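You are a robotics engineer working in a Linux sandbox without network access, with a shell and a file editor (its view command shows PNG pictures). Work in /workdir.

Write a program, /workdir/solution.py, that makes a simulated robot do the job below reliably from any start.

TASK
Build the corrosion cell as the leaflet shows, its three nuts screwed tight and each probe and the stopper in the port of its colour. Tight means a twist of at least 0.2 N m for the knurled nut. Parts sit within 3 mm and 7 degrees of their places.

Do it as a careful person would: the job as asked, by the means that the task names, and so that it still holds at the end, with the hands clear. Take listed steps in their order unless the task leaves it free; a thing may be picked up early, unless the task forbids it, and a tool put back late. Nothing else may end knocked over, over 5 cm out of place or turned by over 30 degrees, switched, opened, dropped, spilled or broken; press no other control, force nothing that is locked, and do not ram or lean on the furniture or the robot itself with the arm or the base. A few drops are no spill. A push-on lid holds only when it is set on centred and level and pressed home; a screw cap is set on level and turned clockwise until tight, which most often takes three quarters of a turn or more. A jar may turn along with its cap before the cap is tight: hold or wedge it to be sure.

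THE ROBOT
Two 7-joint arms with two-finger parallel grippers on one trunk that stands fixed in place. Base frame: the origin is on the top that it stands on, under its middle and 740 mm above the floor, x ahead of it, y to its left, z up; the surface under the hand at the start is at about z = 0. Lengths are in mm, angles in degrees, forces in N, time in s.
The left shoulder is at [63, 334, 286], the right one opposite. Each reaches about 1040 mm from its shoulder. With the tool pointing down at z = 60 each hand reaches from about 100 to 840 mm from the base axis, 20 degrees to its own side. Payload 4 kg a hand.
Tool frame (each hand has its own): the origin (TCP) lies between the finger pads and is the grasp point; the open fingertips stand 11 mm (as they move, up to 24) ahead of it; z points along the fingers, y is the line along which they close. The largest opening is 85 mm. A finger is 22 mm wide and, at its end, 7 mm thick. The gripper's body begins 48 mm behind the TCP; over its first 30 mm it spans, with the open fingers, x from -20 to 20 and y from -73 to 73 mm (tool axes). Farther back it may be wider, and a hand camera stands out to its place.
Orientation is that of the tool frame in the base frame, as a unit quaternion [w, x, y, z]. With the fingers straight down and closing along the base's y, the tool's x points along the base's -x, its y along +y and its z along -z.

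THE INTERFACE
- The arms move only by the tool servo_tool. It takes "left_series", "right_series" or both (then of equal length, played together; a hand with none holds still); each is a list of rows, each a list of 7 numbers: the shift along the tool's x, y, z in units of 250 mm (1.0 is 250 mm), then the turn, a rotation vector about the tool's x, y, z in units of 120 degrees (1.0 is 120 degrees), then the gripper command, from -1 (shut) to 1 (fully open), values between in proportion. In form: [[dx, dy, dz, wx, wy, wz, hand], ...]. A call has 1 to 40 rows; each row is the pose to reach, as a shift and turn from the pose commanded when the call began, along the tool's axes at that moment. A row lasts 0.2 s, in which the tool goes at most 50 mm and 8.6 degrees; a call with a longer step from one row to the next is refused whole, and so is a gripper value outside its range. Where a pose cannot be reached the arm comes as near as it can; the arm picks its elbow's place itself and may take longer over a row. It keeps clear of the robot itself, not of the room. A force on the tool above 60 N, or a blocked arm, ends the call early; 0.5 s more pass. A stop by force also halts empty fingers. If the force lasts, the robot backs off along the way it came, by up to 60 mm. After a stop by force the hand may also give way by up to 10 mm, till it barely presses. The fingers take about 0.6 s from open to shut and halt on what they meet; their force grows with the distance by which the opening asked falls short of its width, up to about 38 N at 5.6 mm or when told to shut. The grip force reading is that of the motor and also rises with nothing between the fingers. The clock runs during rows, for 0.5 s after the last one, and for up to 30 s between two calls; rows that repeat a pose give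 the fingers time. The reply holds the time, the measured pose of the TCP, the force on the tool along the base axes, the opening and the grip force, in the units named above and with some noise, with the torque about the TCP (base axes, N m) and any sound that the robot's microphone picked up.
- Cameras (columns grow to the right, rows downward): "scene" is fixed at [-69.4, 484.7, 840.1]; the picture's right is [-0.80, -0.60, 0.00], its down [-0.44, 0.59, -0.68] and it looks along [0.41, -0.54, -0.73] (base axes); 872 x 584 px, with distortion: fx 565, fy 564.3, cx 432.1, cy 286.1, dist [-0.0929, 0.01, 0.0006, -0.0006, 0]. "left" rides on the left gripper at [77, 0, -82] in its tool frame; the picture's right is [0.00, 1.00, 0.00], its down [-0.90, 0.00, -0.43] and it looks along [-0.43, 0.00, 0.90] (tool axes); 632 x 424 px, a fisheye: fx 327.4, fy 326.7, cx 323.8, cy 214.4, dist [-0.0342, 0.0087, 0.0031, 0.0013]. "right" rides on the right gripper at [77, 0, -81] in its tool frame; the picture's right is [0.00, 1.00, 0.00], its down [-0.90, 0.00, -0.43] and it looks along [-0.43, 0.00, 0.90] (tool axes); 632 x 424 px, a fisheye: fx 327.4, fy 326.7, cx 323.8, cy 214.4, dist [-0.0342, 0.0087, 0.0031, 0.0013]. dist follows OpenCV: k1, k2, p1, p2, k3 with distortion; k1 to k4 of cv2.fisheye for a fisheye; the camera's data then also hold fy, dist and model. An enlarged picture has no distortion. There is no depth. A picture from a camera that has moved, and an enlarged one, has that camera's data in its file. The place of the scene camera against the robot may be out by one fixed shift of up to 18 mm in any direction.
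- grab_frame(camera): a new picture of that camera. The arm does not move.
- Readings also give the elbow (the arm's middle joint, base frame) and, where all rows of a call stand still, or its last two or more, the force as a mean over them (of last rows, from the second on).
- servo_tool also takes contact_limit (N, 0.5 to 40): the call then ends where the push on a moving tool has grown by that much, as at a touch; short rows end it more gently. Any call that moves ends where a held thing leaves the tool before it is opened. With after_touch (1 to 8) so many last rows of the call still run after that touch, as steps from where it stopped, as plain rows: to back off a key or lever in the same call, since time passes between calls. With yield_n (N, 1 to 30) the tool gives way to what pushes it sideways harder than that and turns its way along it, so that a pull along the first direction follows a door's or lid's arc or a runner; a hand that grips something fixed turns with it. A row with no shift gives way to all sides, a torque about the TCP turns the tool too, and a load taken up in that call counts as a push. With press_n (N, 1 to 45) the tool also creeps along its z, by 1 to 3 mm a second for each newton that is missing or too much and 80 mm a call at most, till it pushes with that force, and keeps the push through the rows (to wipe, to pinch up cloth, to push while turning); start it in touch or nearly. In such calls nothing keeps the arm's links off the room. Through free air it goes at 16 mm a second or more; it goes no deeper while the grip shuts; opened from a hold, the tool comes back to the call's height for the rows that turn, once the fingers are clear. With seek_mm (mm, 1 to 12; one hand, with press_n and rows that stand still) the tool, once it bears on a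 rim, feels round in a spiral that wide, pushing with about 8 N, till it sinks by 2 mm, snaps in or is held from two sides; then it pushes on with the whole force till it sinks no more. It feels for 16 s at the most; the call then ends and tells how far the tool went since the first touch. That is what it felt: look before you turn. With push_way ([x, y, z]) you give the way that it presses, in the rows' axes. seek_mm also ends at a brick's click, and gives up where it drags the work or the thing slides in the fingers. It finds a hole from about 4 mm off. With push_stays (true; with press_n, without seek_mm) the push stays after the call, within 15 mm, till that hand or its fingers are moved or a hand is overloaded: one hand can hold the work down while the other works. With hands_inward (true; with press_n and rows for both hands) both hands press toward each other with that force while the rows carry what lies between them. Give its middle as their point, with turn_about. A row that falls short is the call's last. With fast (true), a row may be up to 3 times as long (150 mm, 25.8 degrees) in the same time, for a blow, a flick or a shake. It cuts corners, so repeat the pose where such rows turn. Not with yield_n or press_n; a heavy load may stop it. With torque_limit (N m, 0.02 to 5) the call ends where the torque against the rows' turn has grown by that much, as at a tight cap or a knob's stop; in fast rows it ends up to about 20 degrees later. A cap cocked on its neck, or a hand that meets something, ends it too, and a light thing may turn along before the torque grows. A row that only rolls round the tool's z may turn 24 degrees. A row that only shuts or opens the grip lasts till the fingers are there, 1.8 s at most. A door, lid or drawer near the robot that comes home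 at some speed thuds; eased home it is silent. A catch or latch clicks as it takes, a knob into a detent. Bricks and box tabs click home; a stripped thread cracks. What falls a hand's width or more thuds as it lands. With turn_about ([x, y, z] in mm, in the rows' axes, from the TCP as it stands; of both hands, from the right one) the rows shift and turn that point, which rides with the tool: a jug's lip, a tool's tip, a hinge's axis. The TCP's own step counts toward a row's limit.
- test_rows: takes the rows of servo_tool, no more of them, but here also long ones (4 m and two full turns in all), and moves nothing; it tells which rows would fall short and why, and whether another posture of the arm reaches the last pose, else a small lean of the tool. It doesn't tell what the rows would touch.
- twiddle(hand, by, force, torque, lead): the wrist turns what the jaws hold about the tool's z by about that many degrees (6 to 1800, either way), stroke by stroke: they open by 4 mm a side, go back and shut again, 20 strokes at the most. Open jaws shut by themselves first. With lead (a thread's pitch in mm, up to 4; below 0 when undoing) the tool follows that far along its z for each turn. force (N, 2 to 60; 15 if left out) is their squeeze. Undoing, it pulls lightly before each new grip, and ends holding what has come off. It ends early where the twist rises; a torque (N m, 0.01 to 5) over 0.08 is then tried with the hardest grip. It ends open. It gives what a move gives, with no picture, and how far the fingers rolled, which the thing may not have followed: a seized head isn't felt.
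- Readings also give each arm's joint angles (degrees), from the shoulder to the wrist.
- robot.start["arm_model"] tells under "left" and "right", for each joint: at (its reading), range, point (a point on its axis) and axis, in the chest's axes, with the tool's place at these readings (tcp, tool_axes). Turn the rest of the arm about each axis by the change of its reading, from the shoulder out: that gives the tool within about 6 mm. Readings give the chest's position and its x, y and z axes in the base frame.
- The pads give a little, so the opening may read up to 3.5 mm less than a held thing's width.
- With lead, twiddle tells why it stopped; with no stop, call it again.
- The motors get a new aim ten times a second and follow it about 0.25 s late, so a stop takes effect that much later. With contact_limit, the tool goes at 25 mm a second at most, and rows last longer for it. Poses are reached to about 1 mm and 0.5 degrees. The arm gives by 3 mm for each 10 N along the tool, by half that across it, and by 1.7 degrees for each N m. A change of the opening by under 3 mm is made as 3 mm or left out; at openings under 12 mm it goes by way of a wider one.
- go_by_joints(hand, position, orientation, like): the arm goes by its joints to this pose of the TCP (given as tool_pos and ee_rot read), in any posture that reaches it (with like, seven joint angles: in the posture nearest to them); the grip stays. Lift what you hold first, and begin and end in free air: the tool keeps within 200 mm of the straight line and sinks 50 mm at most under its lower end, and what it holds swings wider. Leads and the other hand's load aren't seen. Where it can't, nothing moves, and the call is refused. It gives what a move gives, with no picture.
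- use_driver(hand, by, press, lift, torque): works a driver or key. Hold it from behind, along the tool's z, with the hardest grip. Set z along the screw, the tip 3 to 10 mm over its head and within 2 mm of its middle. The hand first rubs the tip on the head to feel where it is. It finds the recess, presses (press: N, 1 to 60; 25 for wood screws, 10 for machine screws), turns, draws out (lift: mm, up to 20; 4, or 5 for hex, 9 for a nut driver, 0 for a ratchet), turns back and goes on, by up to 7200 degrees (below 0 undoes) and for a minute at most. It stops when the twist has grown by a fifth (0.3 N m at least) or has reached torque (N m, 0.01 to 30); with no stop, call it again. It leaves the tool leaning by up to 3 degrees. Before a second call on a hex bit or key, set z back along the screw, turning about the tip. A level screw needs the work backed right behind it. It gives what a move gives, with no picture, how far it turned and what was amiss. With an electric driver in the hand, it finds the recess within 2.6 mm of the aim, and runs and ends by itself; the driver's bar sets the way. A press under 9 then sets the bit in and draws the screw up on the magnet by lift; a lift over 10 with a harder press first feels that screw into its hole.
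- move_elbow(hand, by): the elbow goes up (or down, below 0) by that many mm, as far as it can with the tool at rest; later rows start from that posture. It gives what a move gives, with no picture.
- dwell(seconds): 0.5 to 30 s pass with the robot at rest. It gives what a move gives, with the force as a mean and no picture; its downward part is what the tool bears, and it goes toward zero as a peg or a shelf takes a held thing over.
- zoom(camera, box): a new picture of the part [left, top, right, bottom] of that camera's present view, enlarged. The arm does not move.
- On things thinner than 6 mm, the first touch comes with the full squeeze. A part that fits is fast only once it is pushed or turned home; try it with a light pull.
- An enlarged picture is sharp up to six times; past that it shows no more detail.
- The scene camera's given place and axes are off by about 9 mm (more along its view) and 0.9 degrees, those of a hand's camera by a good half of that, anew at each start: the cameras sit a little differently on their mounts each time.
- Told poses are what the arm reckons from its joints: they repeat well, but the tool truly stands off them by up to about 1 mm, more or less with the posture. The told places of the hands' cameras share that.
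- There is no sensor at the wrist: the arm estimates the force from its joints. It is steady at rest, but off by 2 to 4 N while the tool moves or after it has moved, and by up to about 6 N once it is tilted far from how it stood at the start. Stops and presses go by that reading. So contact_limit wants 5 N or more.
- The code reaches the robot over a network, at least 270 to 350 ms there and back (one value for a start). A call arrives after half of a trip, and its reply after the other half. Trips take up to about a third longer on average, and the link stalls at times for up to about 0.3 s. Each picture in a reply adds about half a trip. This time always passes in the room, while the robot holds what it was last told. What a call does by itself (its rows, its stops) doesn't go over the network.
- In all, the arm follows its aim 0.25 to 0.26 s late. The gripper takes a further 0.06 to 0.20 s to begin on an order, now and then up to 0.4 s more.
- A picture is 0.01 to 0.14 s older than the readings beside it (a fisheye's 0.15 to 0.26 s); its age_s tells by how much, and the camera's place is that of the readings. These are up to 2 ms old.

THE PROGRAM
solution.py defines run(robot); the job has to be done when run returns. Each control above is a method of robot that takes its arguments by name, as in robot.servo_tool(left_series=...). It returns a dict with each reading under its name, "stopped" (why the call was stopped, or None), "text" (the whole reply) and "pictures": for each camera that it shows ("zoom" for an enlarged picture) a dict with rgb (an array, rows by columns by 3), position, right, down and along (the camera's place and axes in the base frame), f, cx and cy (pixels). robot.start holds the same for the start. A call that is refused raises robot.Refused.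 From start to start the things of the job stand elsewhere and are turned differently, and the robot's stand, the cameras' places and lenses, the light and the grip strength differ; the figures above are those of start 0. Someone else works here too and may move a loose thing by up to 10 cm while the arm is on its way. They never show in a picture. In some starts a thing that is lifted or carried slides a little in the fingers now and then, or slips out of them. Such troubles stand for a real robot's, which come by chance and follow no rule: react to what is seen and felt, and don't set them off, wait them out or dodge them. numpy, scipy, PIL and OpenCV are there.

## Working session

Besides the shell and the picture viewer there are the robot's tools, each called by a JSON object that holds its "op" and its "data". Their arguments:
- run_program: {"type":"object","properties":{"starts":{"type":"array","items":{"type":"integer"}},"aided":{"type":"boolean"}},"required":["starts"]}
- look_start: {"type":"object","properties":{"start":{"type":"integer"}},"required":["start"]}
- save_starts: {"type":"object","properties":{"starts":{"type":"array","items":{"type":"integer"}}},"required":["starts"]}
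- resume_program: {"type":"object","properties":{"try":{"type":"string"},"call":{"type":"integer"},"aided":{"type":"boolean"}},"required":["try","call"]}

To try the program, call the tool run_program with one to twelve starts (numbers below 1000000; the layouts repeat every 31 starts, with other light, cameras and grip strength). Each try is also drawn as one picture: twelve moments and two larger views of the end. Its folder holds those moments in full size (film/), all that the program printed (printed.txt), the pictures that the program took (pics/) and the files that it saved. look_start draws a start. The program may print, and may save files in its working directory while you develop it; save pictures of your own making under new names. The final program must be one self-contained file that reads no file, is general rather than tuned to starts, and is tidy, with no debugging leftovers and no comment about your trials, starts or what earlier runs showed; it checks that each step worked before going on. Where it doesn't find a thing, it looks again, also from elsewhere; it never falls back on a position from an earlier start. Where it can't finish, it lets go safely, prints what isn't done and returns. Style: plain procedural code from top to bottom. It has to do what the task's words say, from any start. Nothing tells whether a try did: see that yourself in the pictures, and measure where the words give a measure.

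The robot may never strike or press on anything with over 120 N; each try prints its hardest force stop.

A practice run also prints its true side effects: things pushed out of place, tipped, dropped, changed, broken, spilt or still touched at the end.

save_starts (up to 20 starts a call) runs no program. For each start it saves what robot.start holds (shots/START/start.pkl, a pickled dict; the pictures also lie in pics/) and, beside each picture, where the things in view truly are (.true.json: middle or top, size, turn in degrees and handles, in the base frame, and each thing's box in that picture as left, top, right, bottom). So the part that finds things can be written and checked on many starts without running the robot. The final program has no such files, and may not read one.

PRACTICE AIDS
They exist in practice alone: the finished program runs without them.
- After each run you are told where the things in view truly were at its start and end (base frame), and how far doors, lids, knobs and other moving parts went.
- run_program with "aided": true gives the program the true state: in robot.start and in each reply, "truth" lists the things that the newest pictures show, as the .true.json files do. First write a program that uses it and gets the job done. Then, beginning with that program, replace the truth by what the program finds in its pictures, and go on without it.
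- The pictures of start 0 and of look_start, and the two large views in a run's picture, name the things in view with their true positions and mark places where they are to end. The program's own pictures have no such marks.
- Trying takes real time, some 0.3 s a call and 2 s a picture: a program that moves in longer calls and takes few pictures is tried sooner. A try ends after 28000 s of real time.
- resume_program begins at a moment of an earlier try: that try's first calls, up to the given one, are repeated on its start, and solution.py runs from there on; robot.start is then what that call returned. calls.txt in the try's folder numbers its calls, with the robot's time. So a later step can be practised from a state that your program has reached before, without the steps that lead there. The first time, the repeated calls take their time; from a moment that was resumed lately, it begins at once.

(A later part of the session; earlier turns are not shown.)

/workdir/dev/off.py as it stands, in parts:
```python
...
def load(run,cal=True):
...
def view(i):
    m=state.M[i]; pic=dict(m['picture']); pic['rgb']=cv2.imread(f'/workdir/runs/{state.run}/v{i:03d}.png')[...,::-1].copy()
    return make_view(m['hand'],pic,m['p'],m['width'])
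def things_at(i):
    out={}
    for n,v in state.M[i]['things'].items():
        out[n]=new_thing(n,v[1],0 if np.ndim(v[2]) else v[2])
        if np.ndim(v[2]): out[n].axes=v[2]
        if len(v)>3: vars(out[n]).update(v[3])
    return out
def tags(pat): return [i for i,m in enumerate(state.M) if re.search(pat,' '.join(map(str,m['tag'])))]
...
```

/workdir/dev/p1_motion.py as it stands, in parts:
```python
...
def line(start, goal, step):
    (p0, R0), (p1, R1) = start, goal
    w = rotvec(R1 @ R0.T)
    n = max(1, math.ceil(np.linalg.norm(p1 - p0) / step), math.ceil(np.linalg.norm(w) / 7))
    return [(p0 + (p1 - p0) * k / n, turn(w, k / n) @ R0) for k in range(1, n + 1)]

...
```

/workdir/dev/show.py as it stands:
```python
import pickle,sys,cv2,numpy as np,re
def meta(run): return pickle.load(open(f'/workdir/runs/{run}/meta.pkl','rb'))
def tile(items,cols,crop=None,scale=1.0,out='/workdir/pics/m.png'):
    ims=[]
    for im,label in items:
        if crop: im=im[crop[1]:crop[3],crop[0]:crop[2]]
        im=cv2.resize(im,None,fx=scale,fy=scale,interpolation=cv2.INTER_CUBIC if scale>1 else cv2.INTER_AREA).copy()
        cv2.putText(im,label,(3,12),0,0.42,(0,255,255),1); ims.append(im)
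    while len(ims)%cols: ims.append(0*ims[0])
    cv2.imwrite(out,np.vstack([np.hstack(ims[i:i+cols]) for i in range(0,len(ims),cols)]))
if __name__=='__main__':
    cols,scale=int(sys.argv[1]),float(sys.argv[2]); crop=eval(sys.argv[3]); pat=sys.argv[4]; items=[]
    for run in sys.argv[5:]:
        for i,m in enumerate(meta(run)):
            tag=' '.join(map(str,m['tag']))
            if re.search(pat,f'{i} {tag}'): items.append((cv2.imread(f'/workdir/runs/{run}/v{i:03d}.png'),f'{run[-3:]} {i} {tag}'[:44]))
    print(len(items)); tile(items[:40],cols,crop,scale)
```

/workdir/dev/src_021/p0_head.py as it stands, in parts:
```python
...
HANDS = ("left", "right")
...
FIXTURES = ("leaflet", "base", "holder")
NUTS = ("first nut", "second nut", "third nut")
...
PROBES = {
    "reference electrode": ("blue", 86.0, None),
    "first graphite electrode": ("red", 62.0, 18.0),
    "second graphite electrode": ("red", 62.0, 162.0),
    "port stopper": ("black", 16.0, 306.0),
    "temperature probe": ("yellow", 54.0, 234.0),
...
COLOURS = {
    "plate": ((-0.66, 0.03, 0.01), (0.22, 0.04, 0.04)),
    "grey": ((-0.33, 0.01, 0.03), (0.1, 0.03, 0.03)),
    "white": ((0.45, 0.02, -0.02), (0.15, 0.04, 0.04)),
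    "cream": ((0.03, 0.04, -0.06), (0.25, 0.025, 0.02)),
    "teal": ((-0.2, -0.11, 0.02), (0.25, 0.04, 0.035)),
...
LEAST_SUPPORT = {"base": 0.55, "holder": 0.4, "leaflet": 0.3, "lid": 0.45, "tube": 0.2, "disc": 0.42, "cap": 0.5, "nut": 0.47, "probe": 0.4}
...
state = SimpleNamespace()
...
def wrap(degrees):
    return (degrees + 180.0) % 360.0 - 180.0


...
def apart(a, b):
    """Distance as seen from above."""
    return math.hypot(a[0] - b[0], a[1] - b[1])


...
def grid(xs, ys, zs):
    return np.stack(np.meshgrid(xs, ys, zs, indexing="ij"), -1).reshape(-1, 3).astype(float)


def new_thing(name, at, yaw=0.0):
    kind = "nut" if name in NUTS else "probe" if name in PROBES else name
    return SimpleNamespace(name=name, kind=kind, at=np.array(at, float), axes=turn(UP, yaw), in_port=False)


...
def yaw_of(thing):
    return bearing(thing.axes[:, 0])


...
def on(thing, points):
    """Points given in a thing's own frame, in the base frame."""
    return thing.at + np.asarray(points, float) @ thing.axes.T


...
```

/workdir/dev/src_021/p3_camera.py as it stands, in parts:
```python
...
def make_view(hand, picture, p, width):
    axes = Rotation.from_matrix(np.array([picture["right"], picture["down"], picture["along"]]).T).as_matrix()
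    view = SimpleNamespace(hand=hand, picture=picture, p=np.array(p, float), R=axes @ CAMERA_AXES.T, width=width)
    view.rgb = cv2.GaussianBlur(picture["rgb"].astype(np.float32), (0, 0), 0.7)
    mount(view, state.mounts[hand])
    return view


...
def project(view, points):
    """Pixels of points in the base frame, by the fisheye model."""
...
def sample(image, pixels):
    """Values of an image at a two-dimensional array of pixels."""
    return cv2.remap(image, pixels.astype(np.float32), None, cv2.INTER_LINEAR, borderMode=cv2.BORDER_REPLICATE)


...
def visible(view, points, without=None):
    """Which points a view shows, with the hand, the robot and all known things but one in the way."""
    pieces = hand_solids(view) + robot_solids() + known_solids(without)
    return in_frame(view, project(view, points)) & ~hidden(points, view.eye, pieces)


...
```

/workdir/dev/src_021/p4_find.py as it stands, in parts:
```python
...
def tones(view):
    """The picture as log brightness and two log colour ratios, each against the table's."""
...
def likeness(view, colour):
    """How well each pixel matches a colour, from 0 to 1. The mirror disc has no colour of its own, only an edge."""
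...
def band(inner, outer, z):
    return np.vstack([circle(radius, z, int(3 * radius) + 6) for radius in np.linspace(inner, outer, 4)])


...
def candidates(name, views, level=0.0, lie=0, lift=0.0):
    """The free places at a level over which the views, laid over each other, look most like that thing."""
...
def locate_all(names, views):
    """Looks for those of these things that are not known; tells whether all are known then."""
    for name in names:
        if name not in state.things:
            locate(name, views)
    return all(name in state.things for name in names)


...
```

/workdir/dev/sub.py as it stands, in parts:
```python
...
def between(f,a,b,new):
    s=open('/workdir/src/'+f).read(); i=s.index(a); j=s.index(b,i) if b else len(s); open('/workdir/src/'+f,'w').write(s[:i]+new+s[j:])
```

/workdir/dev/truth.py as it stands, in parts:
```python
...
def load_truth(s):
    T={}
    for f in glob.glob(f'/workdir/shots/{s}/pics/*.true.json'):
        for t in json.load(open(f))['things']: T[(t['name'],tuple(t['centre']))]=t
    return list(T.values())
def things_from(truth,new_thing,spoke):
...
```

```bash
cd /workdir/dev && python3 show.py 2 1.0 None '^(2|3|5|6) ' 021_start159; cat > t_tone.py <<'EOF'
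from off import *
import glob
for d in sorted(glob.glob('/workdir/runs/0[12][0-9]_start*')):
    run=d.split('/')[-1]
    if run<'014' or not os.path.exists(d+'/meta.pkl'): continue
    M=load(run); ids=tags('survey')[:6]; out=[]
    for i in ids:
        v=view(i); tones(v)
    print(run,' '.join('%s %.0f %.2f %.2f'%(h[0],np.exp(state.table_tone[h][0]),*state.table_tone[h][1:]) for h in HANDS if h in state.table_tone),end=' | ')
EOF
python3 t_tone.py
```

```text
4
014_start0 l 167 -0.04 0.01 r 135 -0.05 0.01 | 014_start1 l 161 -0.03 -0.01 r 151 0.01 -0.03 | 014_start12 l 157 0.01 -0.05 r 137 0.01 -0.05 | 014_start14 l 170 0.04 -0.04 r 153 -0.01 -0.04 | 014_start15 l 155 0.01 -0.03 r 139 -0.06 0.03 | 014_start2 l 161 0.02 -0.02 r 138 0.02 0.01 | 014_start3 l 178 -0.04 0.05 r 156 0.00 0.04 | 014_start4 l 156 -0.06 0.01 r 132 -0.06 0.02 | 014_start6 l 167 -0.02 -0.02 r 132 0.01 -0.02 | 014_start7 l 153 -0.02 0.01 r 122 -0.03 0.02 | 015_start11 l 147 -0.02 0.01 r 166 -0.03 0.01 | 015_start13 l 144 -0.01 -0.04 r 116 0.05 -0.08 | 015_start16 l 162 0.07 -0.05 r 150 0.04 -0.04 | 015_start18 l 183 -0.00 -0.03 r 144 -0.01 -0.04 | 015_start19 l 187 -0.05 0.03 r 169 -0.00 -0.03 | 015_start8 l 182 0.03 -0.05 r 144 0.01 -0.04 | 015_start9 l 162 -0.03 0.00 r 126 -0.03 -0.01 | 016_start31 l 164 0.00 -0.10 r 165 0.01 -0.06 | 016_start34 l 171 -0.02 0.03 r 153 -0.04 0.06 | 016_start39 l 138 0.04 -0.03 r 126 -0.03 0.01 | 016_start40 l 167 0.03 -0.02 r 147 -0.02 0.05 | 017_start33 l 162 -0.05 -0.03 r 159 -0.07 -0.00 | 017_start37 l 185 -0.01 0.00 r 169 -0.03 0.03 | 017_start38 l 119 -0.04 -0.01 r 122 -0.06 0.08 | 017_start41 l 177 -0.05 0.04 r 148 -0.14 0.10 | 017_start44 l 148 0.02 -0.05 r 132 0.03 -0.04 | 017_start47 l 156 -0.08 0.05 r 150 -0.06 0.02 | 018_start67 l 163 -0.00 -0.05 r 143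 0.00 -0.06 | 018_start70 l 149 -0.01 0.01 r 139 -0.02 0.02 | 018_start71 l 141 -0.06 0.01 r 138 -0.01 0.02 | 018_start72 l 160 -0.02 -0.01 r 122 -0.01 -0.02 | 018_start73 l 139 -0.03 -0.00 r 147 -0.01 0.01 | 018_start75 l 155 0.01 -0.02 r 119 -0.01 -0.00 | 018_start78 l 158 0.04 -0.09 r 128 0.04 -0.07 | 018_start79 l 161 -0.04 0.04 r 162 -0.04 0.05 | 018_start80 l 139 -0.03 0.00 r 110 0.00 0.00 | 018_start81 l 226 -0.01 -0.02 r 143 -0.04 -0.01 | 019_start100 l 178 -0.06 0.02 r 177 -0.06 0.03 | 019_start105 l 168 -0.03 0.03 r 131 0.00 0.02 | 019_start107 l 150 -0.05 0.01 r 128 -0.06 0.01 | 019_start108 l 159 -0.04 -0.01 r 172 0.02 -0.06 | 019_start93 l 148 -0.05 0.05 r 119 0.03 -0.02 | 019_start94 l 137 -0.02 0.02 r 128 -0.03 0.02 | 019_start95 l 143 0.00 -0.03 r 157 -0.01 -0.04 | 019_start96 l 128 0.01 -0.03 r 144 0.01 -0.04 | 019_start97 l 139 -0.03 0.03 r 127 -0.03 0.02 | 019_start99 l 148 0.04 -0.09 r 139 0.03 -0.08 | 020_start124 l 158 0.02 -0.01 r 129 0.03 -0.02 | 020_start126 l 183 -0.04 -0.05 r 140 -0.02 -0.06 | 020_start129 l 155 -0.01 -0.02 r 136 -0.03 -0.00 | 020_start131 l 142 -0.03 -0.02 r 161 -0.05 0.01 | 020_start132 l 139 0.00 -0.03 r 119 -0.02 -0.02 | 020_start134 l 146 -0.07 -0.01 r 119 -0.07 0.00 | 020_start137 l 159 0.02 -0.05 r 118 -0.00 -0.05 | 020_start140 l 176 -0.02 0.03 r 149 -0.06 0.04 | 021_start159 l 189 -0.01 -0.05 r 184 0.07 -0.09 | 021_start160 l 165 0.05 -0.07 r 163 0.02 -0.03 | 021_start161 l 166 -0.01 -0.00 r 158 -0.04 -0.00 | 021_start163 l 139 -0.04 -0.02 r 109 -0.01 -0.05 | 021_start164 l 148 0.00 -0.03 r 136 -0.00 -0.06 | 021_start165 l 167 -0.06 0.00 r 134 0.01 -0.04 | 021_start166 l 163 -0.01 -0.01 r 175 0.01 -0.03 | 021_start168 l 143 -0.00 -0.00 r 201 0.02 -0.02 | 021_start171 l 156 -0.05 0.06 r 130 -0.07 0.08 | 021_start172 l 164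 -0.06 0.04 r 132 -0.01 -0.00 | 021_start173 l 178 0.04 -0.04 r 159 0.01 -0.02 | 021_start174 l 145 -0.02 -0.02 r 116 -0.04 -0.02 | 
```

View /workdir/pics/m.png

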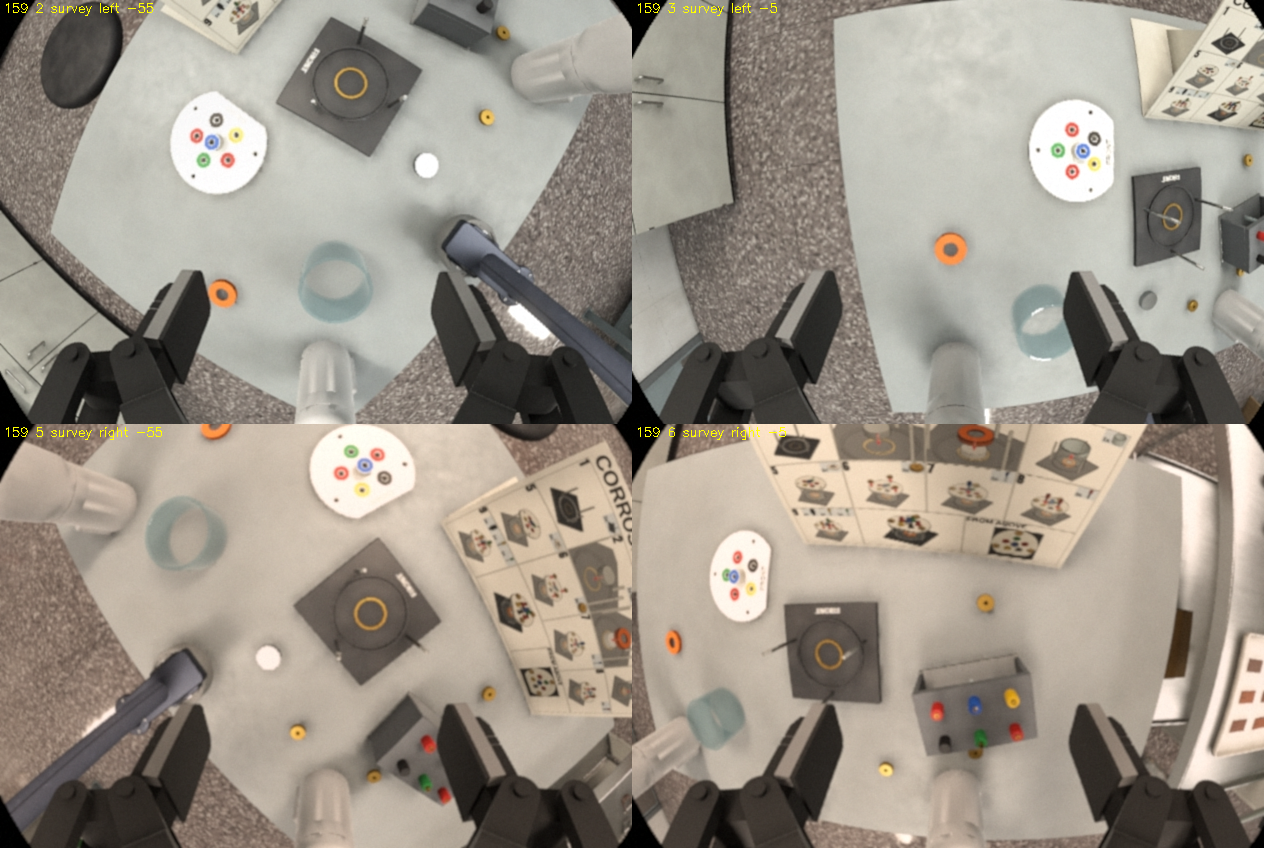

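{"op": "save_starts", "data": {"starts": [620,621,622,623,624,625,626,627,628,629,630,631,632,633,634,635,636,637,638,639]}}

```text
shots/620: start.pkl, pics/000_scene.true.json, pics/000_right.true.json, pics/000_left.true.json
shots/621: start.pkl, pics/000_scene.true.json, pics/000_right.true.json, pics/000_left.true.json
shots/622: start.pkl, pics/000_scene.true.json, pics/000_right.true.json, pics/000_left.true.json
shots/623: start.pkl, pics/000_scene.true.json, pics/000_right.true.json, pics/000_left.true.json
shots/624: start.pkl, pics/000_scene.true.json, pics/000_right.true.json, pics/000_left.true.json
shots/625: start.pkl, pics/000_scene.true.json, pics/000_right.true.json, pics/000_left.true.json
shots/626: start.pkl, pics/000_scene.true.json, pics/000_right.true.json, pics/000_left.true.json
shots/627: start.pkl, pics/000_scene.true.json, pics/000_right.true.json, pics/000_left.true.json
shots/628: start.pkl, pics/000_scene.true.json, pics/000_right.true.json, pics/000_left.true.json
shots/629: start.pkl, pics/000_scene.true.json, pics/000_right.true.json, pics/000_left.true.json
shots/630: start.pkl, pics/000_scene.true.json, pics/000_right.true.json, pics/000_left.true.json
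shots/631: start.pkl, pics/000_scene.true.json, pics/000_right.true.json, pics/000_left.true.json
shots/632: start.pkl, pics/000_scene.true.json, pics/000_right.true.json, pics/000_left.true.json
shots/633: start.pkl, pics/000_scene.true.json, pics/000_right.true.json, pics/000_left.true.json
shots/634: start.pkl, pics/000_scene.true.json, pics/000_right.true.json, pics/000_left.true.json
shots/635: start.pkl, pics/000_scene.true.json, pics/000_right.true.json, pics/000_left.true.json
shots/636: start.pkl, pics/000_scene.true.json, pics/000_right.true.json, pics/000_left.true.json
shots/637: start.pkl, pics/000_scene.true.json, pics/000_right.true.json, pics/000_left.true.json
shots/638: start.pkl, pics/000_scene.true.json, pics/000_right.true.json, pics/000_left.true.json
shots/639: start.pkl, pics/000_scene.true.json, pics/000_right.true.json, pics/000_left.true.json
```

```bash
cd /workdir; ls dev; ls shots | tr '\n' ' '; cat dev/truth.py | cut -c1-200
```

```text
a1.py
a2.py
a3.py
a4.py
a5.py
a6.py
base.py
bench.py
cfg.py
chk.py
drop.py
episodes.pkl
ev.py
exp1.py
exp2.py
exp3.py
exp4.py
exp5.py
exp6.py
expc.py
lint.py
log.py
mont.py
off.py
p1_motion.py
p4_aided_old.py
show.py
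solution_014.py
src_014
src_017
src_018
src_019
src_020
src_021
sub.py
sum.py
t_176.py
t_bundle.py
t_cal.py
t_close.py
t_col.py
t_dry.py
t_fall.py
t_fallen.py
t_find.py
t_flip.py
t_geo.py
t_held.py
t_lid.py
t_nut.py
t_nut2.py
t_plan.py
t_rank.py
t_search.py
t_take.py
t_tight.py
t_tone.py
tight.py
truth.py
v.py
0 1 10 11 12 13 14 15 16 17 18 19 2 3 4 5 6 620 621 622 623 624 625 626 627 628 629 630 631 632 633 634 635 636 637 638 639 7 8 9 import json,glob,numpy as np
def load_truth(s):
    T={}
    for f in glob.glob(f'/workdir/shots/{s}/pics/*.true.json'):
        for t in json.load(open(f))['things']: T[(t['name'],tuple(t['centre']))]=t
    return list(T.values())
def things_from(truth,new_thing,spoke):
    out={}; n=0; g=0
    for t in truth:
        c=np.array([*t['centre'][:2],t['foot_top_z'][0]],float); y=t['yaw']; k=t['name']
        if k=='cell base': out['base']=new_thing('base',c,y)
        elif k=='leaflet': out['leaflet']=new_thing('leaflet',c-96.5*spoke(y+90.),y)
        elif k=='electrode holder': out['holder']=new_thing('holder',c,y)
        elif k=='cell lid': out['lid']=new_thing('lid',c-8.5*spoke(y+90.),y)
        elif k=='knurled nut': out[("first nut", "second nut", "third nut")[n]]=new_thing('nut',c); n+=1
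        elif k in('polished sample disc','masking cap','cell tube'): kk=k.split()[-1]; out[kk]=new_thing(kk,c)
        else:
            if k=='graphite electrode': k=('first ','second ')[g]+k; g+=1
            out[k]=new_thing('probe',[*c[:2],100])
    return out
```

{"op": "save_starts", "data": {"starts": [651,652,653,654,655,656,657,658,659,660,661,662,663,664,665,666,667,668,669,670]}}

```text
shots/651: start.pkl, pics/000_scene.true.json, pics/000_right.true.json, pics/000_left.true.json
shots/652: start.pkl, pics/000_scene.true.json, pics/000_right.true.json, pics/000_left.true.json
shots/653: start.pkl, pics/000_scene.true.json, pics/000_right.true.json, pics/000_left.true.json
shots/654: start.pkl, pics/000_scene.true.json, pics/000_right.true.json, pics/000_left.true.json
shots/655: start.pkl, pics/000_scene.true.json, pics/000_right.true.json, pics/000_left.true.json
shots/656: start.pkl, pics/000_scene.true.json, pics/000_right.true.json, pics/000_left.true.json
shots/657: start.pkl, pics/000_scene.true.json, pics/000_right.true.json, pics/000_left.true.json
shots/658: start.pkl, pics/000_scene.true.json, pics/000_right.true.json, pics/000_left.true.json
shots/659: start.pkl, pics/000_scene.true.json, pics/000_right.true.json, pics/000_left.true.json
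shots/660: start.pkl, pics/000_scene.true.json, pics/000_right.true.json, pics/000_left.true.json
shots/661: start.pkl, pics/000_scene.true.json, pics/000_right.true.json, pics/000_left.true.json
shots/662: start.pkl, pics/000_scene.true.json, pics/000_right.true.json, pics/000_left.true.json
shots/663: start.pkl, pics/000_scene.true.json, pics/000_right.true.json, pics/000_left.true.json
shots/664: start.pkl, pics/000_scene.true.json, pics/000_right.true.json, pics/000_left.true.json
shots/665: start.pkl, pics/000_scene.true.json, pics/000_right.true.json, pics/000_left.true.json
shots/666: start.pkl, pics/000_scene.true.json, pics/000_right.true.json, pics/000_left.true.json
shots/667: start.pkl, pics/000_scene.true.json, pics/000_right.true.json, pics/000_left.true.json
shots/668: start.pkl, pics/000_scene.true.json, pics/000_right.true.json, pics/000_left.true.json
shots/669: start.pkl, pics/000_scene.true.json, pics/000_right.true.json, pics/000_left.true.json
shots/670: start.pkl, pics/000_scene.true.json, pics/000_right.true.json, pics/000_left.true.json
```

{"op": "save_starts", "data": {"starts": [682,683,684,685,686,687,688,689,690,691,692,693,694,695,696,697,698,699,700,701]}}

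```text
shots/682: start.pkl, pics/000_scene.true.json, pics/000_right.true.json, pics/000_left.true.json
shots/683: start.pkl, pics/000_scene.true.json, pics/000_right.true.json, pics/000_left.true.json
shots/684: start.pkl, pics/000_scene.true.json, pics/000_right.true.json, pics/000_left.true.json
shots/685: start.pkl, pics/000_scene.true.json, pics/000_right.true.json, pics/000_left.true.json
shots/686: start.pkl, pics/000_scene.true.json, pics/000_right.true.json, pics/000_left.true.json
shots/687: start.pkl, pics/000_scene.true.json, pics/000_right.true.json, pics/000_left.true.json
shots/688: start.pkl, pics/000_scene.true.json, pics/000_right.true.json, pics/000_left.true.json
shots/689: start.pkl, pics/000_scene.true.json, pics/000_right.true.json, pics/000_left.true.json
shots/690: start.pkl, pics/000_scene.true.json, pics/000_right.true.json, pics/000_left.true.json
shots/691: start.pkl, pics/000_scene.true.json, pics/000_right.true.json, pics/000_left.true.json
shots/692: start.pkl, pics/000_scene.true.json, pics/000_right.true.json, pics/000_left.true.json
shots/693: start.pkl, pics/000_scene.true.json, pics/000_right.true.json, pics/000_left.true.json
shots/694: start.pkl, pics/000_scene.true.json, pics/000_right.true.json, pics/000_left.true.json
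shots/695: start.pkl, pics/000_scene.true.json, pics/000_right.true.json, pics/000_left.true.json
shots/696: start.pkl, pics/000_scene.true.json, pics/000_right.true.json, pics/000_left.true.json
shots/697: start.pkl, pics/000_scene.true.json, pics/000_right.true.json, pics/000_left.true.json
shots/698: start.pkl, pics/000_scene.true.json, pics/000_right.true.json, pics/000_left.true.json
shots/699: start.pkl, pics/000_scene.true.json, pics/000_right.true.json, pics/000_left.true.json
shots/700: start.pkl, pics/000_scene.true.json, pics/000_right.true.json, pics/000_left.true.json
shots/701: start.pkl, pics/000_scene.true.json, pics/000_right.true.json, pics/000_left.true.json
```

```bash
cd /workdir && cat dev/t_find.py | cut -c1-240; python3 - <<'EOF'
import pickle
s=pickle.load(open('shots/620/start.pkl','rb')); print(s.keys()); print({k:(v.shape if hasattr(v,'shape') else v) for k,v in s['pictures']['left'].items()})
EOF
```

```text
exec(open('/workdir/dev/off.py').read())
def note(*a):
    if a[0]=='candidate': C.append(a)
pat=sys.argv[1]
for run in sys.argv[2:] or RUNS:
    M=load(run); T=things_at(tags('^take')[0]); vs=[view(i) for i in tags(pat) if i<tags('^take')[0]]; t0=time.time(); line=[]
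    for n in [*FIXTURES,"lid","cap","tube",*NUTS,"disc",*PROBES]:
        C=[]
        if not locate_all([n],vs): line.append(n+' NONE %s'%[(round(c[4],2),round(c[5],2)) for c in C]); continue
        f=state.things[n]; k=f.kind; t=min([t for t in T.values() if t.kind==k and (k!='probe' or PROBES[t.name][0]==PROBES[n][0])],key=lambda t:apart(t.at,f.at))
        line.append('%s %.0f%s %.0f,%.0f'%(n.split()[0][:3] if k=='probe' else k[:3],apart(t.at,f.at),'/%.0f'%wrap(yaw_of(f)-yaw_of(t)) if k in('base','lid','holder','leaflet') else '',100*f.score,100*f.support))
        o=[c for c in C if apart(c[2],f.at)>20]
        if o and n not in(*NUTS[:2],'first graphite electrode'): c=max(o,key=lambda c:c[4]*c[5]); line[-1]+='(%.0f,%.0f)'%(100*c[4],100*c[5])
    print(run[-2:],'|'.join(line),'%.0fs'%(time.time()-t0),flush=True)
dict_keys(['stopped', 'text', 'clock', 'left_tool_pos', 'left_ee_rot', 'left_wrist_force', 'left_torque', 'left_width', 'left_grasp_force', 'left_joint angles', 'left_elbow', 'right_tool_pos', 'right_ee_rot', 'right_wrist_force', 'right_torque', 'right_width', 'right_grasp_force', 'right_joint angles', 'right_elbow', 'chest position', 'chest axes', 'pictures', 'arm_model'])
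{'position': (3,), 'right': (3,), 'down': (3,), 'along': (3,), 'f': 327.4, 'cx': 323.8, 'cy': 214.4, 'fy': 326.7, 'dist': (4,), 'model': 'fisheye', 'age_s': 0.206, 'rgb': (424, 632, 3)}
```

```bash
cd /workdir/dev && export OMP_NUM_THREADS=1 && cat > t_photo.py <<'EOF'
from off import *
import glob
rows=[]
for d in sorted(glob.glob('/workdir/shots/*'),key=lambda d:int(d.split('/')[-1])):
    s=int(d.split('/')[-1]); st=pickle.load(open(d+'/start.pkl','rb'))
    state.mounts={h:np.zeros(6) for h in HANDS}; state.calibrated=dict.fromkeys(HANDS,False); state.table_tone={}
    state.things=things_from(load_truth(s),new_thing,spoke)
    for h in HANDS:
        v=make_view(h,st['pictures'][h],st[h+'_tool_pos'],85); tn=tones(v)
        places=grid(np.arange(60,480,12),np.arange(-380,440,12),[0]); n=visible(v,places).sum()
        g=v.picture['rgb'].astype(np.float32).mean(2); hp=g-cv2.GaussianBlur(g,(0,0),1.5); px=project(v,places[visible(v,places)])[None]
        noise=np.median(np.abs(sample(hp,np.rint(px))))*1.48 if n else np.nan
        out=dict(s=s,h=h,n=n,tone=state.table_tone[h],noise=noise)
        for name,key,pts in (('lid','white',band(52,60,10)),('base','plate',band(35,50,14)),('holder','grey',grid([-28,28],np.arange(-30,31,10),[100]))):
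            if name in state.things:
                p=on(state.things[name],pts); p=p[visible(v,p,name)]
                if len(p)>10: out[key]=np.median(sample(tn,project(v,p)[None])[0],axis=0); out['l_'+key]=sample(likeness(v,key),project(v,p)[None]).mean()
        rows.append(out)
pickle.dump(rows,open('/tmp/photo.pkl','wb'))
R=[r for r in rows if r['n']>100]; T=np.array([r['tone'] for r in R]); T[:,0]=np.exp(T[:,0])
print(len(R),np.percentile(T,[0,2,10,50,90,98,100],axis=0).T,'noise',np.percentile([r['noise'] for r in R],[0,10,50,90,100]))
for key in ('white','plate','grey'):
    K=[r for r in R if key in r]; print(key,len(K),np.percentile([r[key] for r in K],[0,5,50,95,100],axis=0).T,'like',np.percentile([r['l_'+key] for r in K],[0,5,20,50]))
    for r in sorted(K,key=lambda r:r['l_'+key])[:5]: print('   ',r['s'],r['h'],round(np.exp(r['tone'][0])),r['tone'][1:],r[key],round(r['l_'+key],2))
print([(r['s'],r['h'][0],round(np.exp(r['tone'][0]))) for r in sorted(R,key=lambda r:r['tone'][0])[:4]+sorted(R,key=lambda r:r['tone'][0])[-6:]])
print([(r['s'],r['h'][0],round(r['noise'],1)) for r in sorted(R,key=lambda r:r['noise'])[-4:]])
EOF
timeout 550 python3 t_photo.py
```

```text
160 [[107.1  121.18 132.47 152.59 181.07 195.75 202.65]
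 [ -0.19  -0.1   -0.06  -0.01   0.04   0.05   0.4 ]
 [ -0.23  -0.08  -0.05  -0.02   0.04   0.06   0.08]] noise [0.61 0.75 1.21 2.08 2.81]
white 151 [[ 0.23  0.28  0.44  0.52  0.55]
 [-0.12 -0.03  0.03  0.05  0.08]
 [-0.06 -0.04 -0.01  0.05  0.08]] like [0.   0.1  0.32 0.68]
    696 right 200 [ 0.05 -0.08] [ 0.24 -0.05  0.08] 0.0
    696 left 187 [ 0.03 -0.07] [ 0.31 -0.03  0.06] 0.03
    668 right 137 [ 0.4  -0.23] [ 0.39 -0.12 -0.01] 0.04
    8 left 188 [ 0.03 -0.05] [ 0.31 -0.03  0.05] 0.06
    699 left 186 [ 0.01 -0.07] [ 0.31 -0.01  0.07] 0.06
plate 138 [[-1.12 -1.05 -0.83 -0.58 -0.37]
 [ 0.    0.02  0.03  0.04  0.09]
 [-0.04 -0.    0.01  0.02  0.03]] like [0.05 0.2  0.34 0.6 ]
    668 right 137 [ 0.4  -0.23] [-1.05  0.09 -0.04] 0.05
    634 right 147 [-0.   -0.02] [-1.12  0.03  0.01] 0.12
    624 right 174 [ 0.03 -0.05] [-1.1   0.03  0.  ] 0.15
    692 right 139 [-0.06  0.03] [-1.1   0.02  0.01] 0.15
    698 right 131 [-0.01 -0.02] [-1.08  0.03  0.01] 0.18
grey 70 [[-0.57 -0.5  -0.33 -0.24 -0.21]
 [-0.    0.    0.01  0.01  0.02]
 [ 0.01  0.02  0.03  0.03  0.04]] like [0.07 0.17 0.41 0.71]
    655 right 123 [-0.02  0.04] [-0.57  0.01  0.03] 0.07
    11 right 164 [-0.03  0.01] [-0.57  0.01  0.02] 0.07
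    669 right 154 [-0.02  0.04] [-0.51  0.    0.03] 0.13
    4 right 147 [-0.06  0.02] [-0.54  0.01  0.03] 0.13
    669 left 177 [-0.04  0.03] [-0.48 -0.    0.04] 0.21
[(625, 'l', 107), (691, 'r', 118), (623, 'r', 121), (653, 'r', 121), (621, 'l', 195), (682, 'l', 195), (664, 'r', 196), (685, 'l', 200), (696, 'r', 200), (666, 'l', 203)]
[(690, 'l', np.float32(2.3)), (623, 'r', np.float32(2.3)), (682, 'l', np.float32(2.5)), (669, 'l', np.float32(2.8))]
```

```bash
cd /workdir/dev && python3 - <<'EOF'
from show import *
it=[]
for s,h in ((668,'right'),(668,'left'),(696,'right'),(696,'left'),(666,'left'),(625,'left'),(669,'left'),(634,'right'),(655,'right')):
    it.append((pickle.load(open(f'/workdir/shots/{s}/start.pkl','rb'))['pictures'][h]['rgb'][...,::-1].copy(),f'{s} {h}'))
tile(it,3,None,0.75)
import pickle
R=pickle.load(open('/tmp/photo.pkl','rb'))
print([(r['s'],r['h'][0],r['tone'].round(2).tolist()) for r in sorted(R,key=lambda r:-np.abs(r['tone'][1:]+0.015).max())[:8]])
EOF
```

```text
[(668, 'r', [4.920000076293945, 0.4000000059604645, -0.23000000417232513]), (690, 'l', [5.199999809265137, -0.1899999976158142, 0.05999999865889549]), (627, 'r', [4.989999771118164, -0.05999999865889549, 0.07999999821186066]), (626, 'r', [4.809999942779541, 0.03999999910593033, -0.10999999940395355]), (694, 'r', [4.980000019073486, -0.10999999940395355, 0.05999999865889549]), (637, 'r', [5.019999980926514, -0.10999999940395355, 0.05999999865889549]), (686, 'l', [5.0, -0.10000000149011612, 0.029999999329447746]), (633, 'l', [5.070000171661377, 0.07000000029802322, -0.019999999552965164])]
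```

View /workdir/pics/m.png

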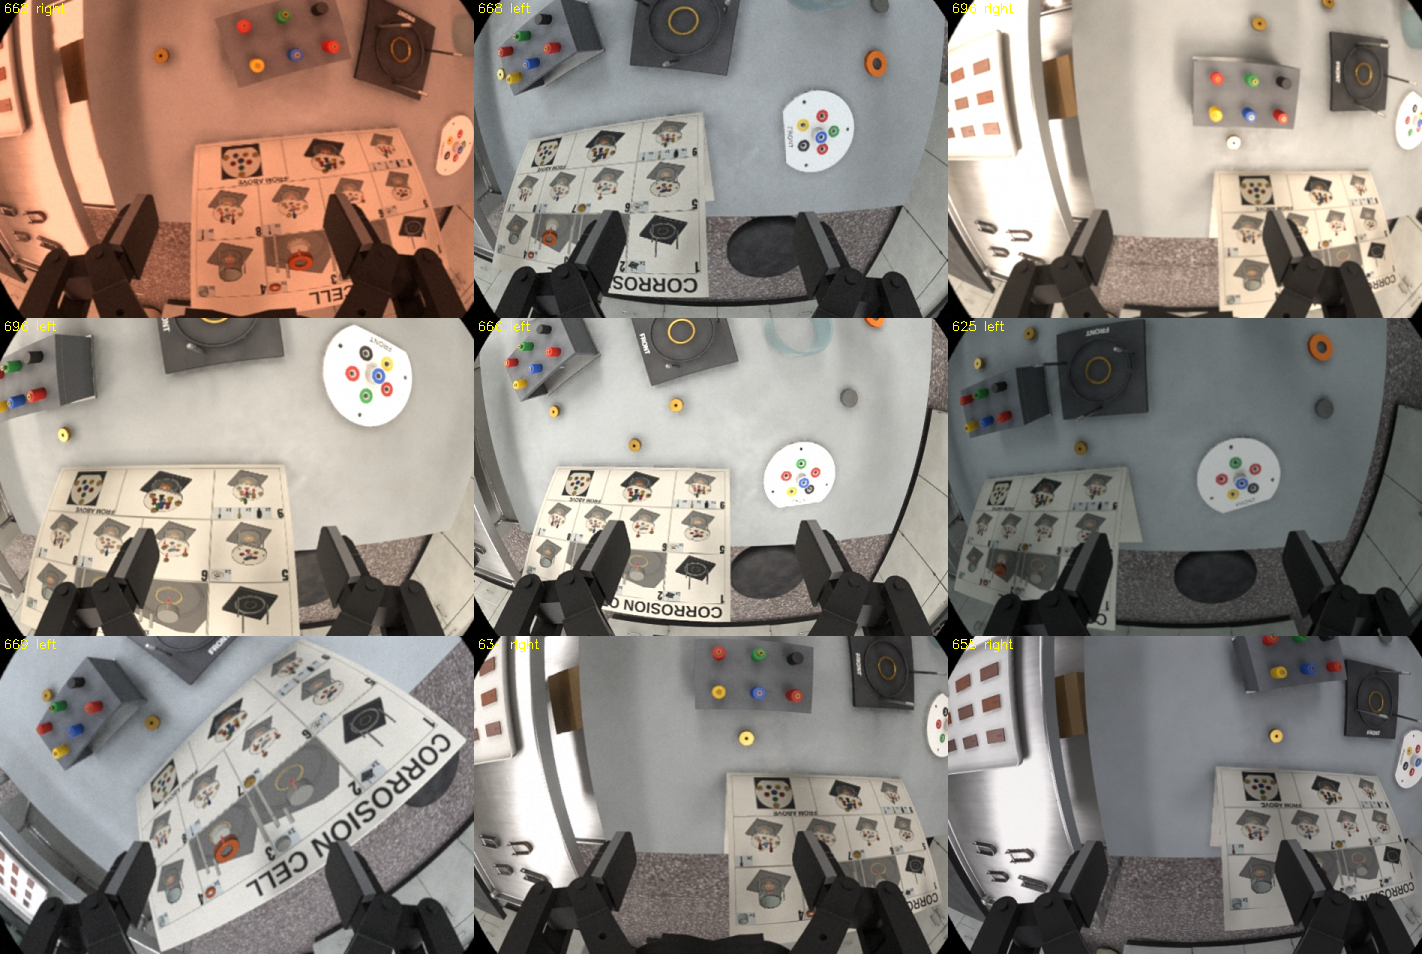

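```bash
cd /workdir && python3 - <<'EOF'
import sys; sys.path.insert(0,'dev')
from sub import sub,between
between('p4_find.py','def tones(view):','def band(inner, outer, z):','''def tone_of(rgb):
    """Log brightness, log red over green and log blue over green."""
    return np.log(np.stack([rgb.mean(-1), rgb[..., 0] / rgb[..., 1], rgb[..., 2] / rgb[..., 1]], -1))


def tones(view):
    """The picture's tones. Notes the table's tone too, which stands in for views that show too little of the table."""
    if not hasattr(view, "tones"):
        view.tones = tone_of(cv2.GaussianBlur(view.rgb, (0, 0), 0.8) + 1)
        places = grid(np.arange(60, 480, 12), np.arange(-380, 440, 12), [0])
        places = places[visible(view, places)]
        if len(places) > 150 or view.hand not in state.table_tone:
            state.table_tone[view.hand] = np.median(sample(view.tones, project(view, places)[None])[0], axis=0)
        view.table_tone = state.table_tone[view.hand]
    return view.tones


def likeness(view, colour):
    """How well each pixel matches a colour, from 0 to 1. The mirror disc has no colour of its own, only an edge."""
    tone = tones(view)
    if colour == "edge":
        slope = np.hypot(*np.gradient(tone[..., 0]))
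        return slope ** 2 / (slope ** 2 + 0.02 ** 2)
    middle, spread = np.array(COLOURS[colour], np.float32)
    brightness, red, blue = np.exp(view.table_tone + middle)
    rgb = np.array([red, 1, blue], np.float32) * 3 * brightness / (red + 1 + blue)
    return np.exp(-0.5 * (((tone - tone_of(np.minimum(rgb, 256))) / spread) ** 2).sum(2))  # A bright picture clips.


''')
EOF
grep -n "def band" -B3 -A3 src/p4_find.py; cat dev/sub.py; cat > dev/t_aug.py <<'EOF'
# survey under other exposures and casts:  t_aug.py aug[,aug] run...
exec(open('/workdir/dev/off.py').read())
def note(*a):
    if a[0]=='candidate': C.append(a)
AUG={'none':None,'bright':(215,0.03,-0.07),'burnt':(238,0.0,0.0),'dark':(85,-0.1,0.05),'orange':(150,0.4,-0.23),'borange':(185,0.4,-0.23),'blue':(170,-0.3,0.25)}
def gains(aug):
    state.table_tone={}; T={h:[] for h in HANDS}
    for i in tags('survey')[:6]: v=view(i); tones(v); T[v.hand].append(v.table_tone)
    def rgb(b,r,bl): return np.array([np.exp(r),1,np.exp(bl)])*3*b/(np.exp(r)+1+np.exp(bl))
    state.table_tone={}
    return {h:rgb(*AUG[aug])/rgb(np.exp(np.median(T[h],0)[0]),*np.median(T[h],0)[1:]) if AUG[aug] else 1 for h in HANDS}
def aview(i,G):
    m=state.M[i]; pic=dict(m['picture']); im=cv2.imread(f'/workdir/runs/{state.run}/v{i:03d}.png')[...,::-1]
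    pic['rgb']=np.clip(im*G[m['hand']],0,255).round().astype(np.uint8)
    return make_view(m['hand'],pic,m['p'],m['width'])
if __name__=='__main__':
  for run in sys.argv[2:]:
    for aug in sys.argv[1].split(','):
        M=load(run); tk=(tags('^take') or [len(M)-1])[0]; T=things_at(tk)
        if 'lid' not in T: T['lid']=new_thing('lid',[437,96.5,0],-3)
        G=gains(aug); vs=[aview(i,G) for i in tags('start|survey|cal') if i<min(tk,24)]; t0=time.time(); line=[]
        cb=candidates('base',[v for v,i in zip(vs,range(8))]); line.append('B%s'%[round(apart(c.at,T['base'].at)) for c in cb[:2]]+'%.0f'%(100*cb[0].score if cb else 0))
        for n in [*FIXTURES,"lid","cap","tube",*NUTS,"disc",*PROBES]:
            C=[]
            if not locate_all([n],vs): line.append('!!'+n+' NONE %s'%[(round(c[4],2),round(c[5],2)) for c in C]); state.things[n]=T[n]; continue
            f=state.things[n]; k=f.kind; t=min([t for t in T.values() if t.kind==k and (k!='probe' or PROBES[t.name][0]==PROBES[n][0])],key=lambda t:apart(t.at,f.at))
            d=apart(t.at,f.at); dy=abs(wrap(yaw_of(f)-yaw_of(t))) if k in('base','lid','leaflet') else 0
            nm=n.split()[0][:3] if k=='probe' else k[:3]
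            if d>(12 if k=='leaflet' else 4) or dy>5: line.append('!!%s %.0f/%.0f %.0f,%.0f'%(nm,d,dy,100*f.score,100*f.support))
            elif f.score<0.3 or f.support<1.25*LEAST_SUPPORT[k]: line.append('%s %.0f,%.0f'%(nm,100*f.score,100*f.support))
        print(run[-3:],aug,'|'.join(line),'%.0fs'%(time.time()-t0),flush=True)
EOF
cd dev; export OMP_NUM_THREADS=1; (timeout 570 python3 t_aug.py none,bright,burnt,dark,orange,borange,blue 021_start163 021_start159 > /tmp/a1.txt 2>&1 & timeout 570 python3 t_aug.py none,bright,burnt,dark,orange,borange,blue 021_start171 021_start164 > /tmp/a2.txt 2>&1; wait); cat /tmp/a1.txt /tmp/a2.txt
```

```text
29-    return np.exp(-0.5 * (((tone - tone_of(np.minimum(rgb, 256))) / spread) ** 2).sum(2))  # A bright picture clips.
30-
31-
32:def band(inner, outer, z):
33-    return np.vstack([circle(radius, z, int(3 * radius) + 6) for radius in np.linspace(inner, outer, 4)])
34-
35-
def sub(f,a,b):
    s=open('/workdir/src/'+f).read(); assert s.count(a)==1,(f,a,s.count(a)); open('/workdir/src/'+f,'w').write(s.replace(a,b))
def between(f,a,b,new):
    s=open('/workdir/src/'+f).read(); i=s.index(a); j=s.index(b,i) if b else len(s); open('/workdir/src/'+f,'w').write(s[:i]+new+s[j:])
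163 none B[2]72 41s
163 bright B[2]65|!!leaflet NONE [(0.19, 0.25), (0.17, 0.28), (0.17, 0.26), (0.16, 0.29)]|nut 21,85 36s
163 burnt B[2]62|lea 15,51|!!lid NONE [(0.26, 0.09), (0.26, 0.09), (0.25, 0.05), (0.23, 0.16)]|nut 20,82 39s
163 dark B[2]72|dis 43,50 41s
163 orange B[2]71|lea 24,58|lid 17,80|nut 17,83 43s
163 borange B[2]55|!!leaflet NONE []|lid 18,77|nut 17,85|tem 26,75 39s
163 blue B[2]71|lea 28,57|lid 20,75 40s
159 none B[2]58 38s
159 bright B[2]54|nut 27,90 39s
159 burnt B[2]50|!!lid NONE [(0.27, 0.09), (0.26, 0.05), (0.25, 0.14), (0.23, 0.08)]|nut 24,77 40s
159 dark B[2]57|!!lid NONE []|!!tube NONE [(0.56, 0.19)] 37s
159 orange B[2]59|!!lid NONE [] 37s
159 borange B[2]50|!!lid NONE []|nut 23,88 36s
159 blue B[2]57|!!lid NONE [] 36s
171 none B[1]51 39s
171 bright B[1]48|lea 26,50 35s
171 burnt B[1]43|lea 27,45|lid 26,65 38s
171 dark B[1]51|tub 68,24 41s
171 orange B[1]50|lid 22,94 42s
171 borange B[1]44|lea 15,50|lid 29,92 40s
171 blue B[1]51|lid 25,94 39s
164 none B[1]70 39s
164 bright B[1]66|lea 28,66 40s
164 burnt B[1]65|lea 25,58|!!lid NONE [(0.28, 0.18), (0.26, 0.08), (0.26, 0.06), (0.25, 0.06)] 41s
164 dark B[1]70|!!tube NONE [(0.59, 0.16)] 38s
164 orange B[1]70|cap 27,72 38s
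164 borange B[1]54|!!leaflet NONE [(0.19, 0.24), (0.18, 0.25), (0.16, 0.14)]|lid 30,80|cap 29,71|tem 25,76 37s
164 blue B[1]69 36s
```

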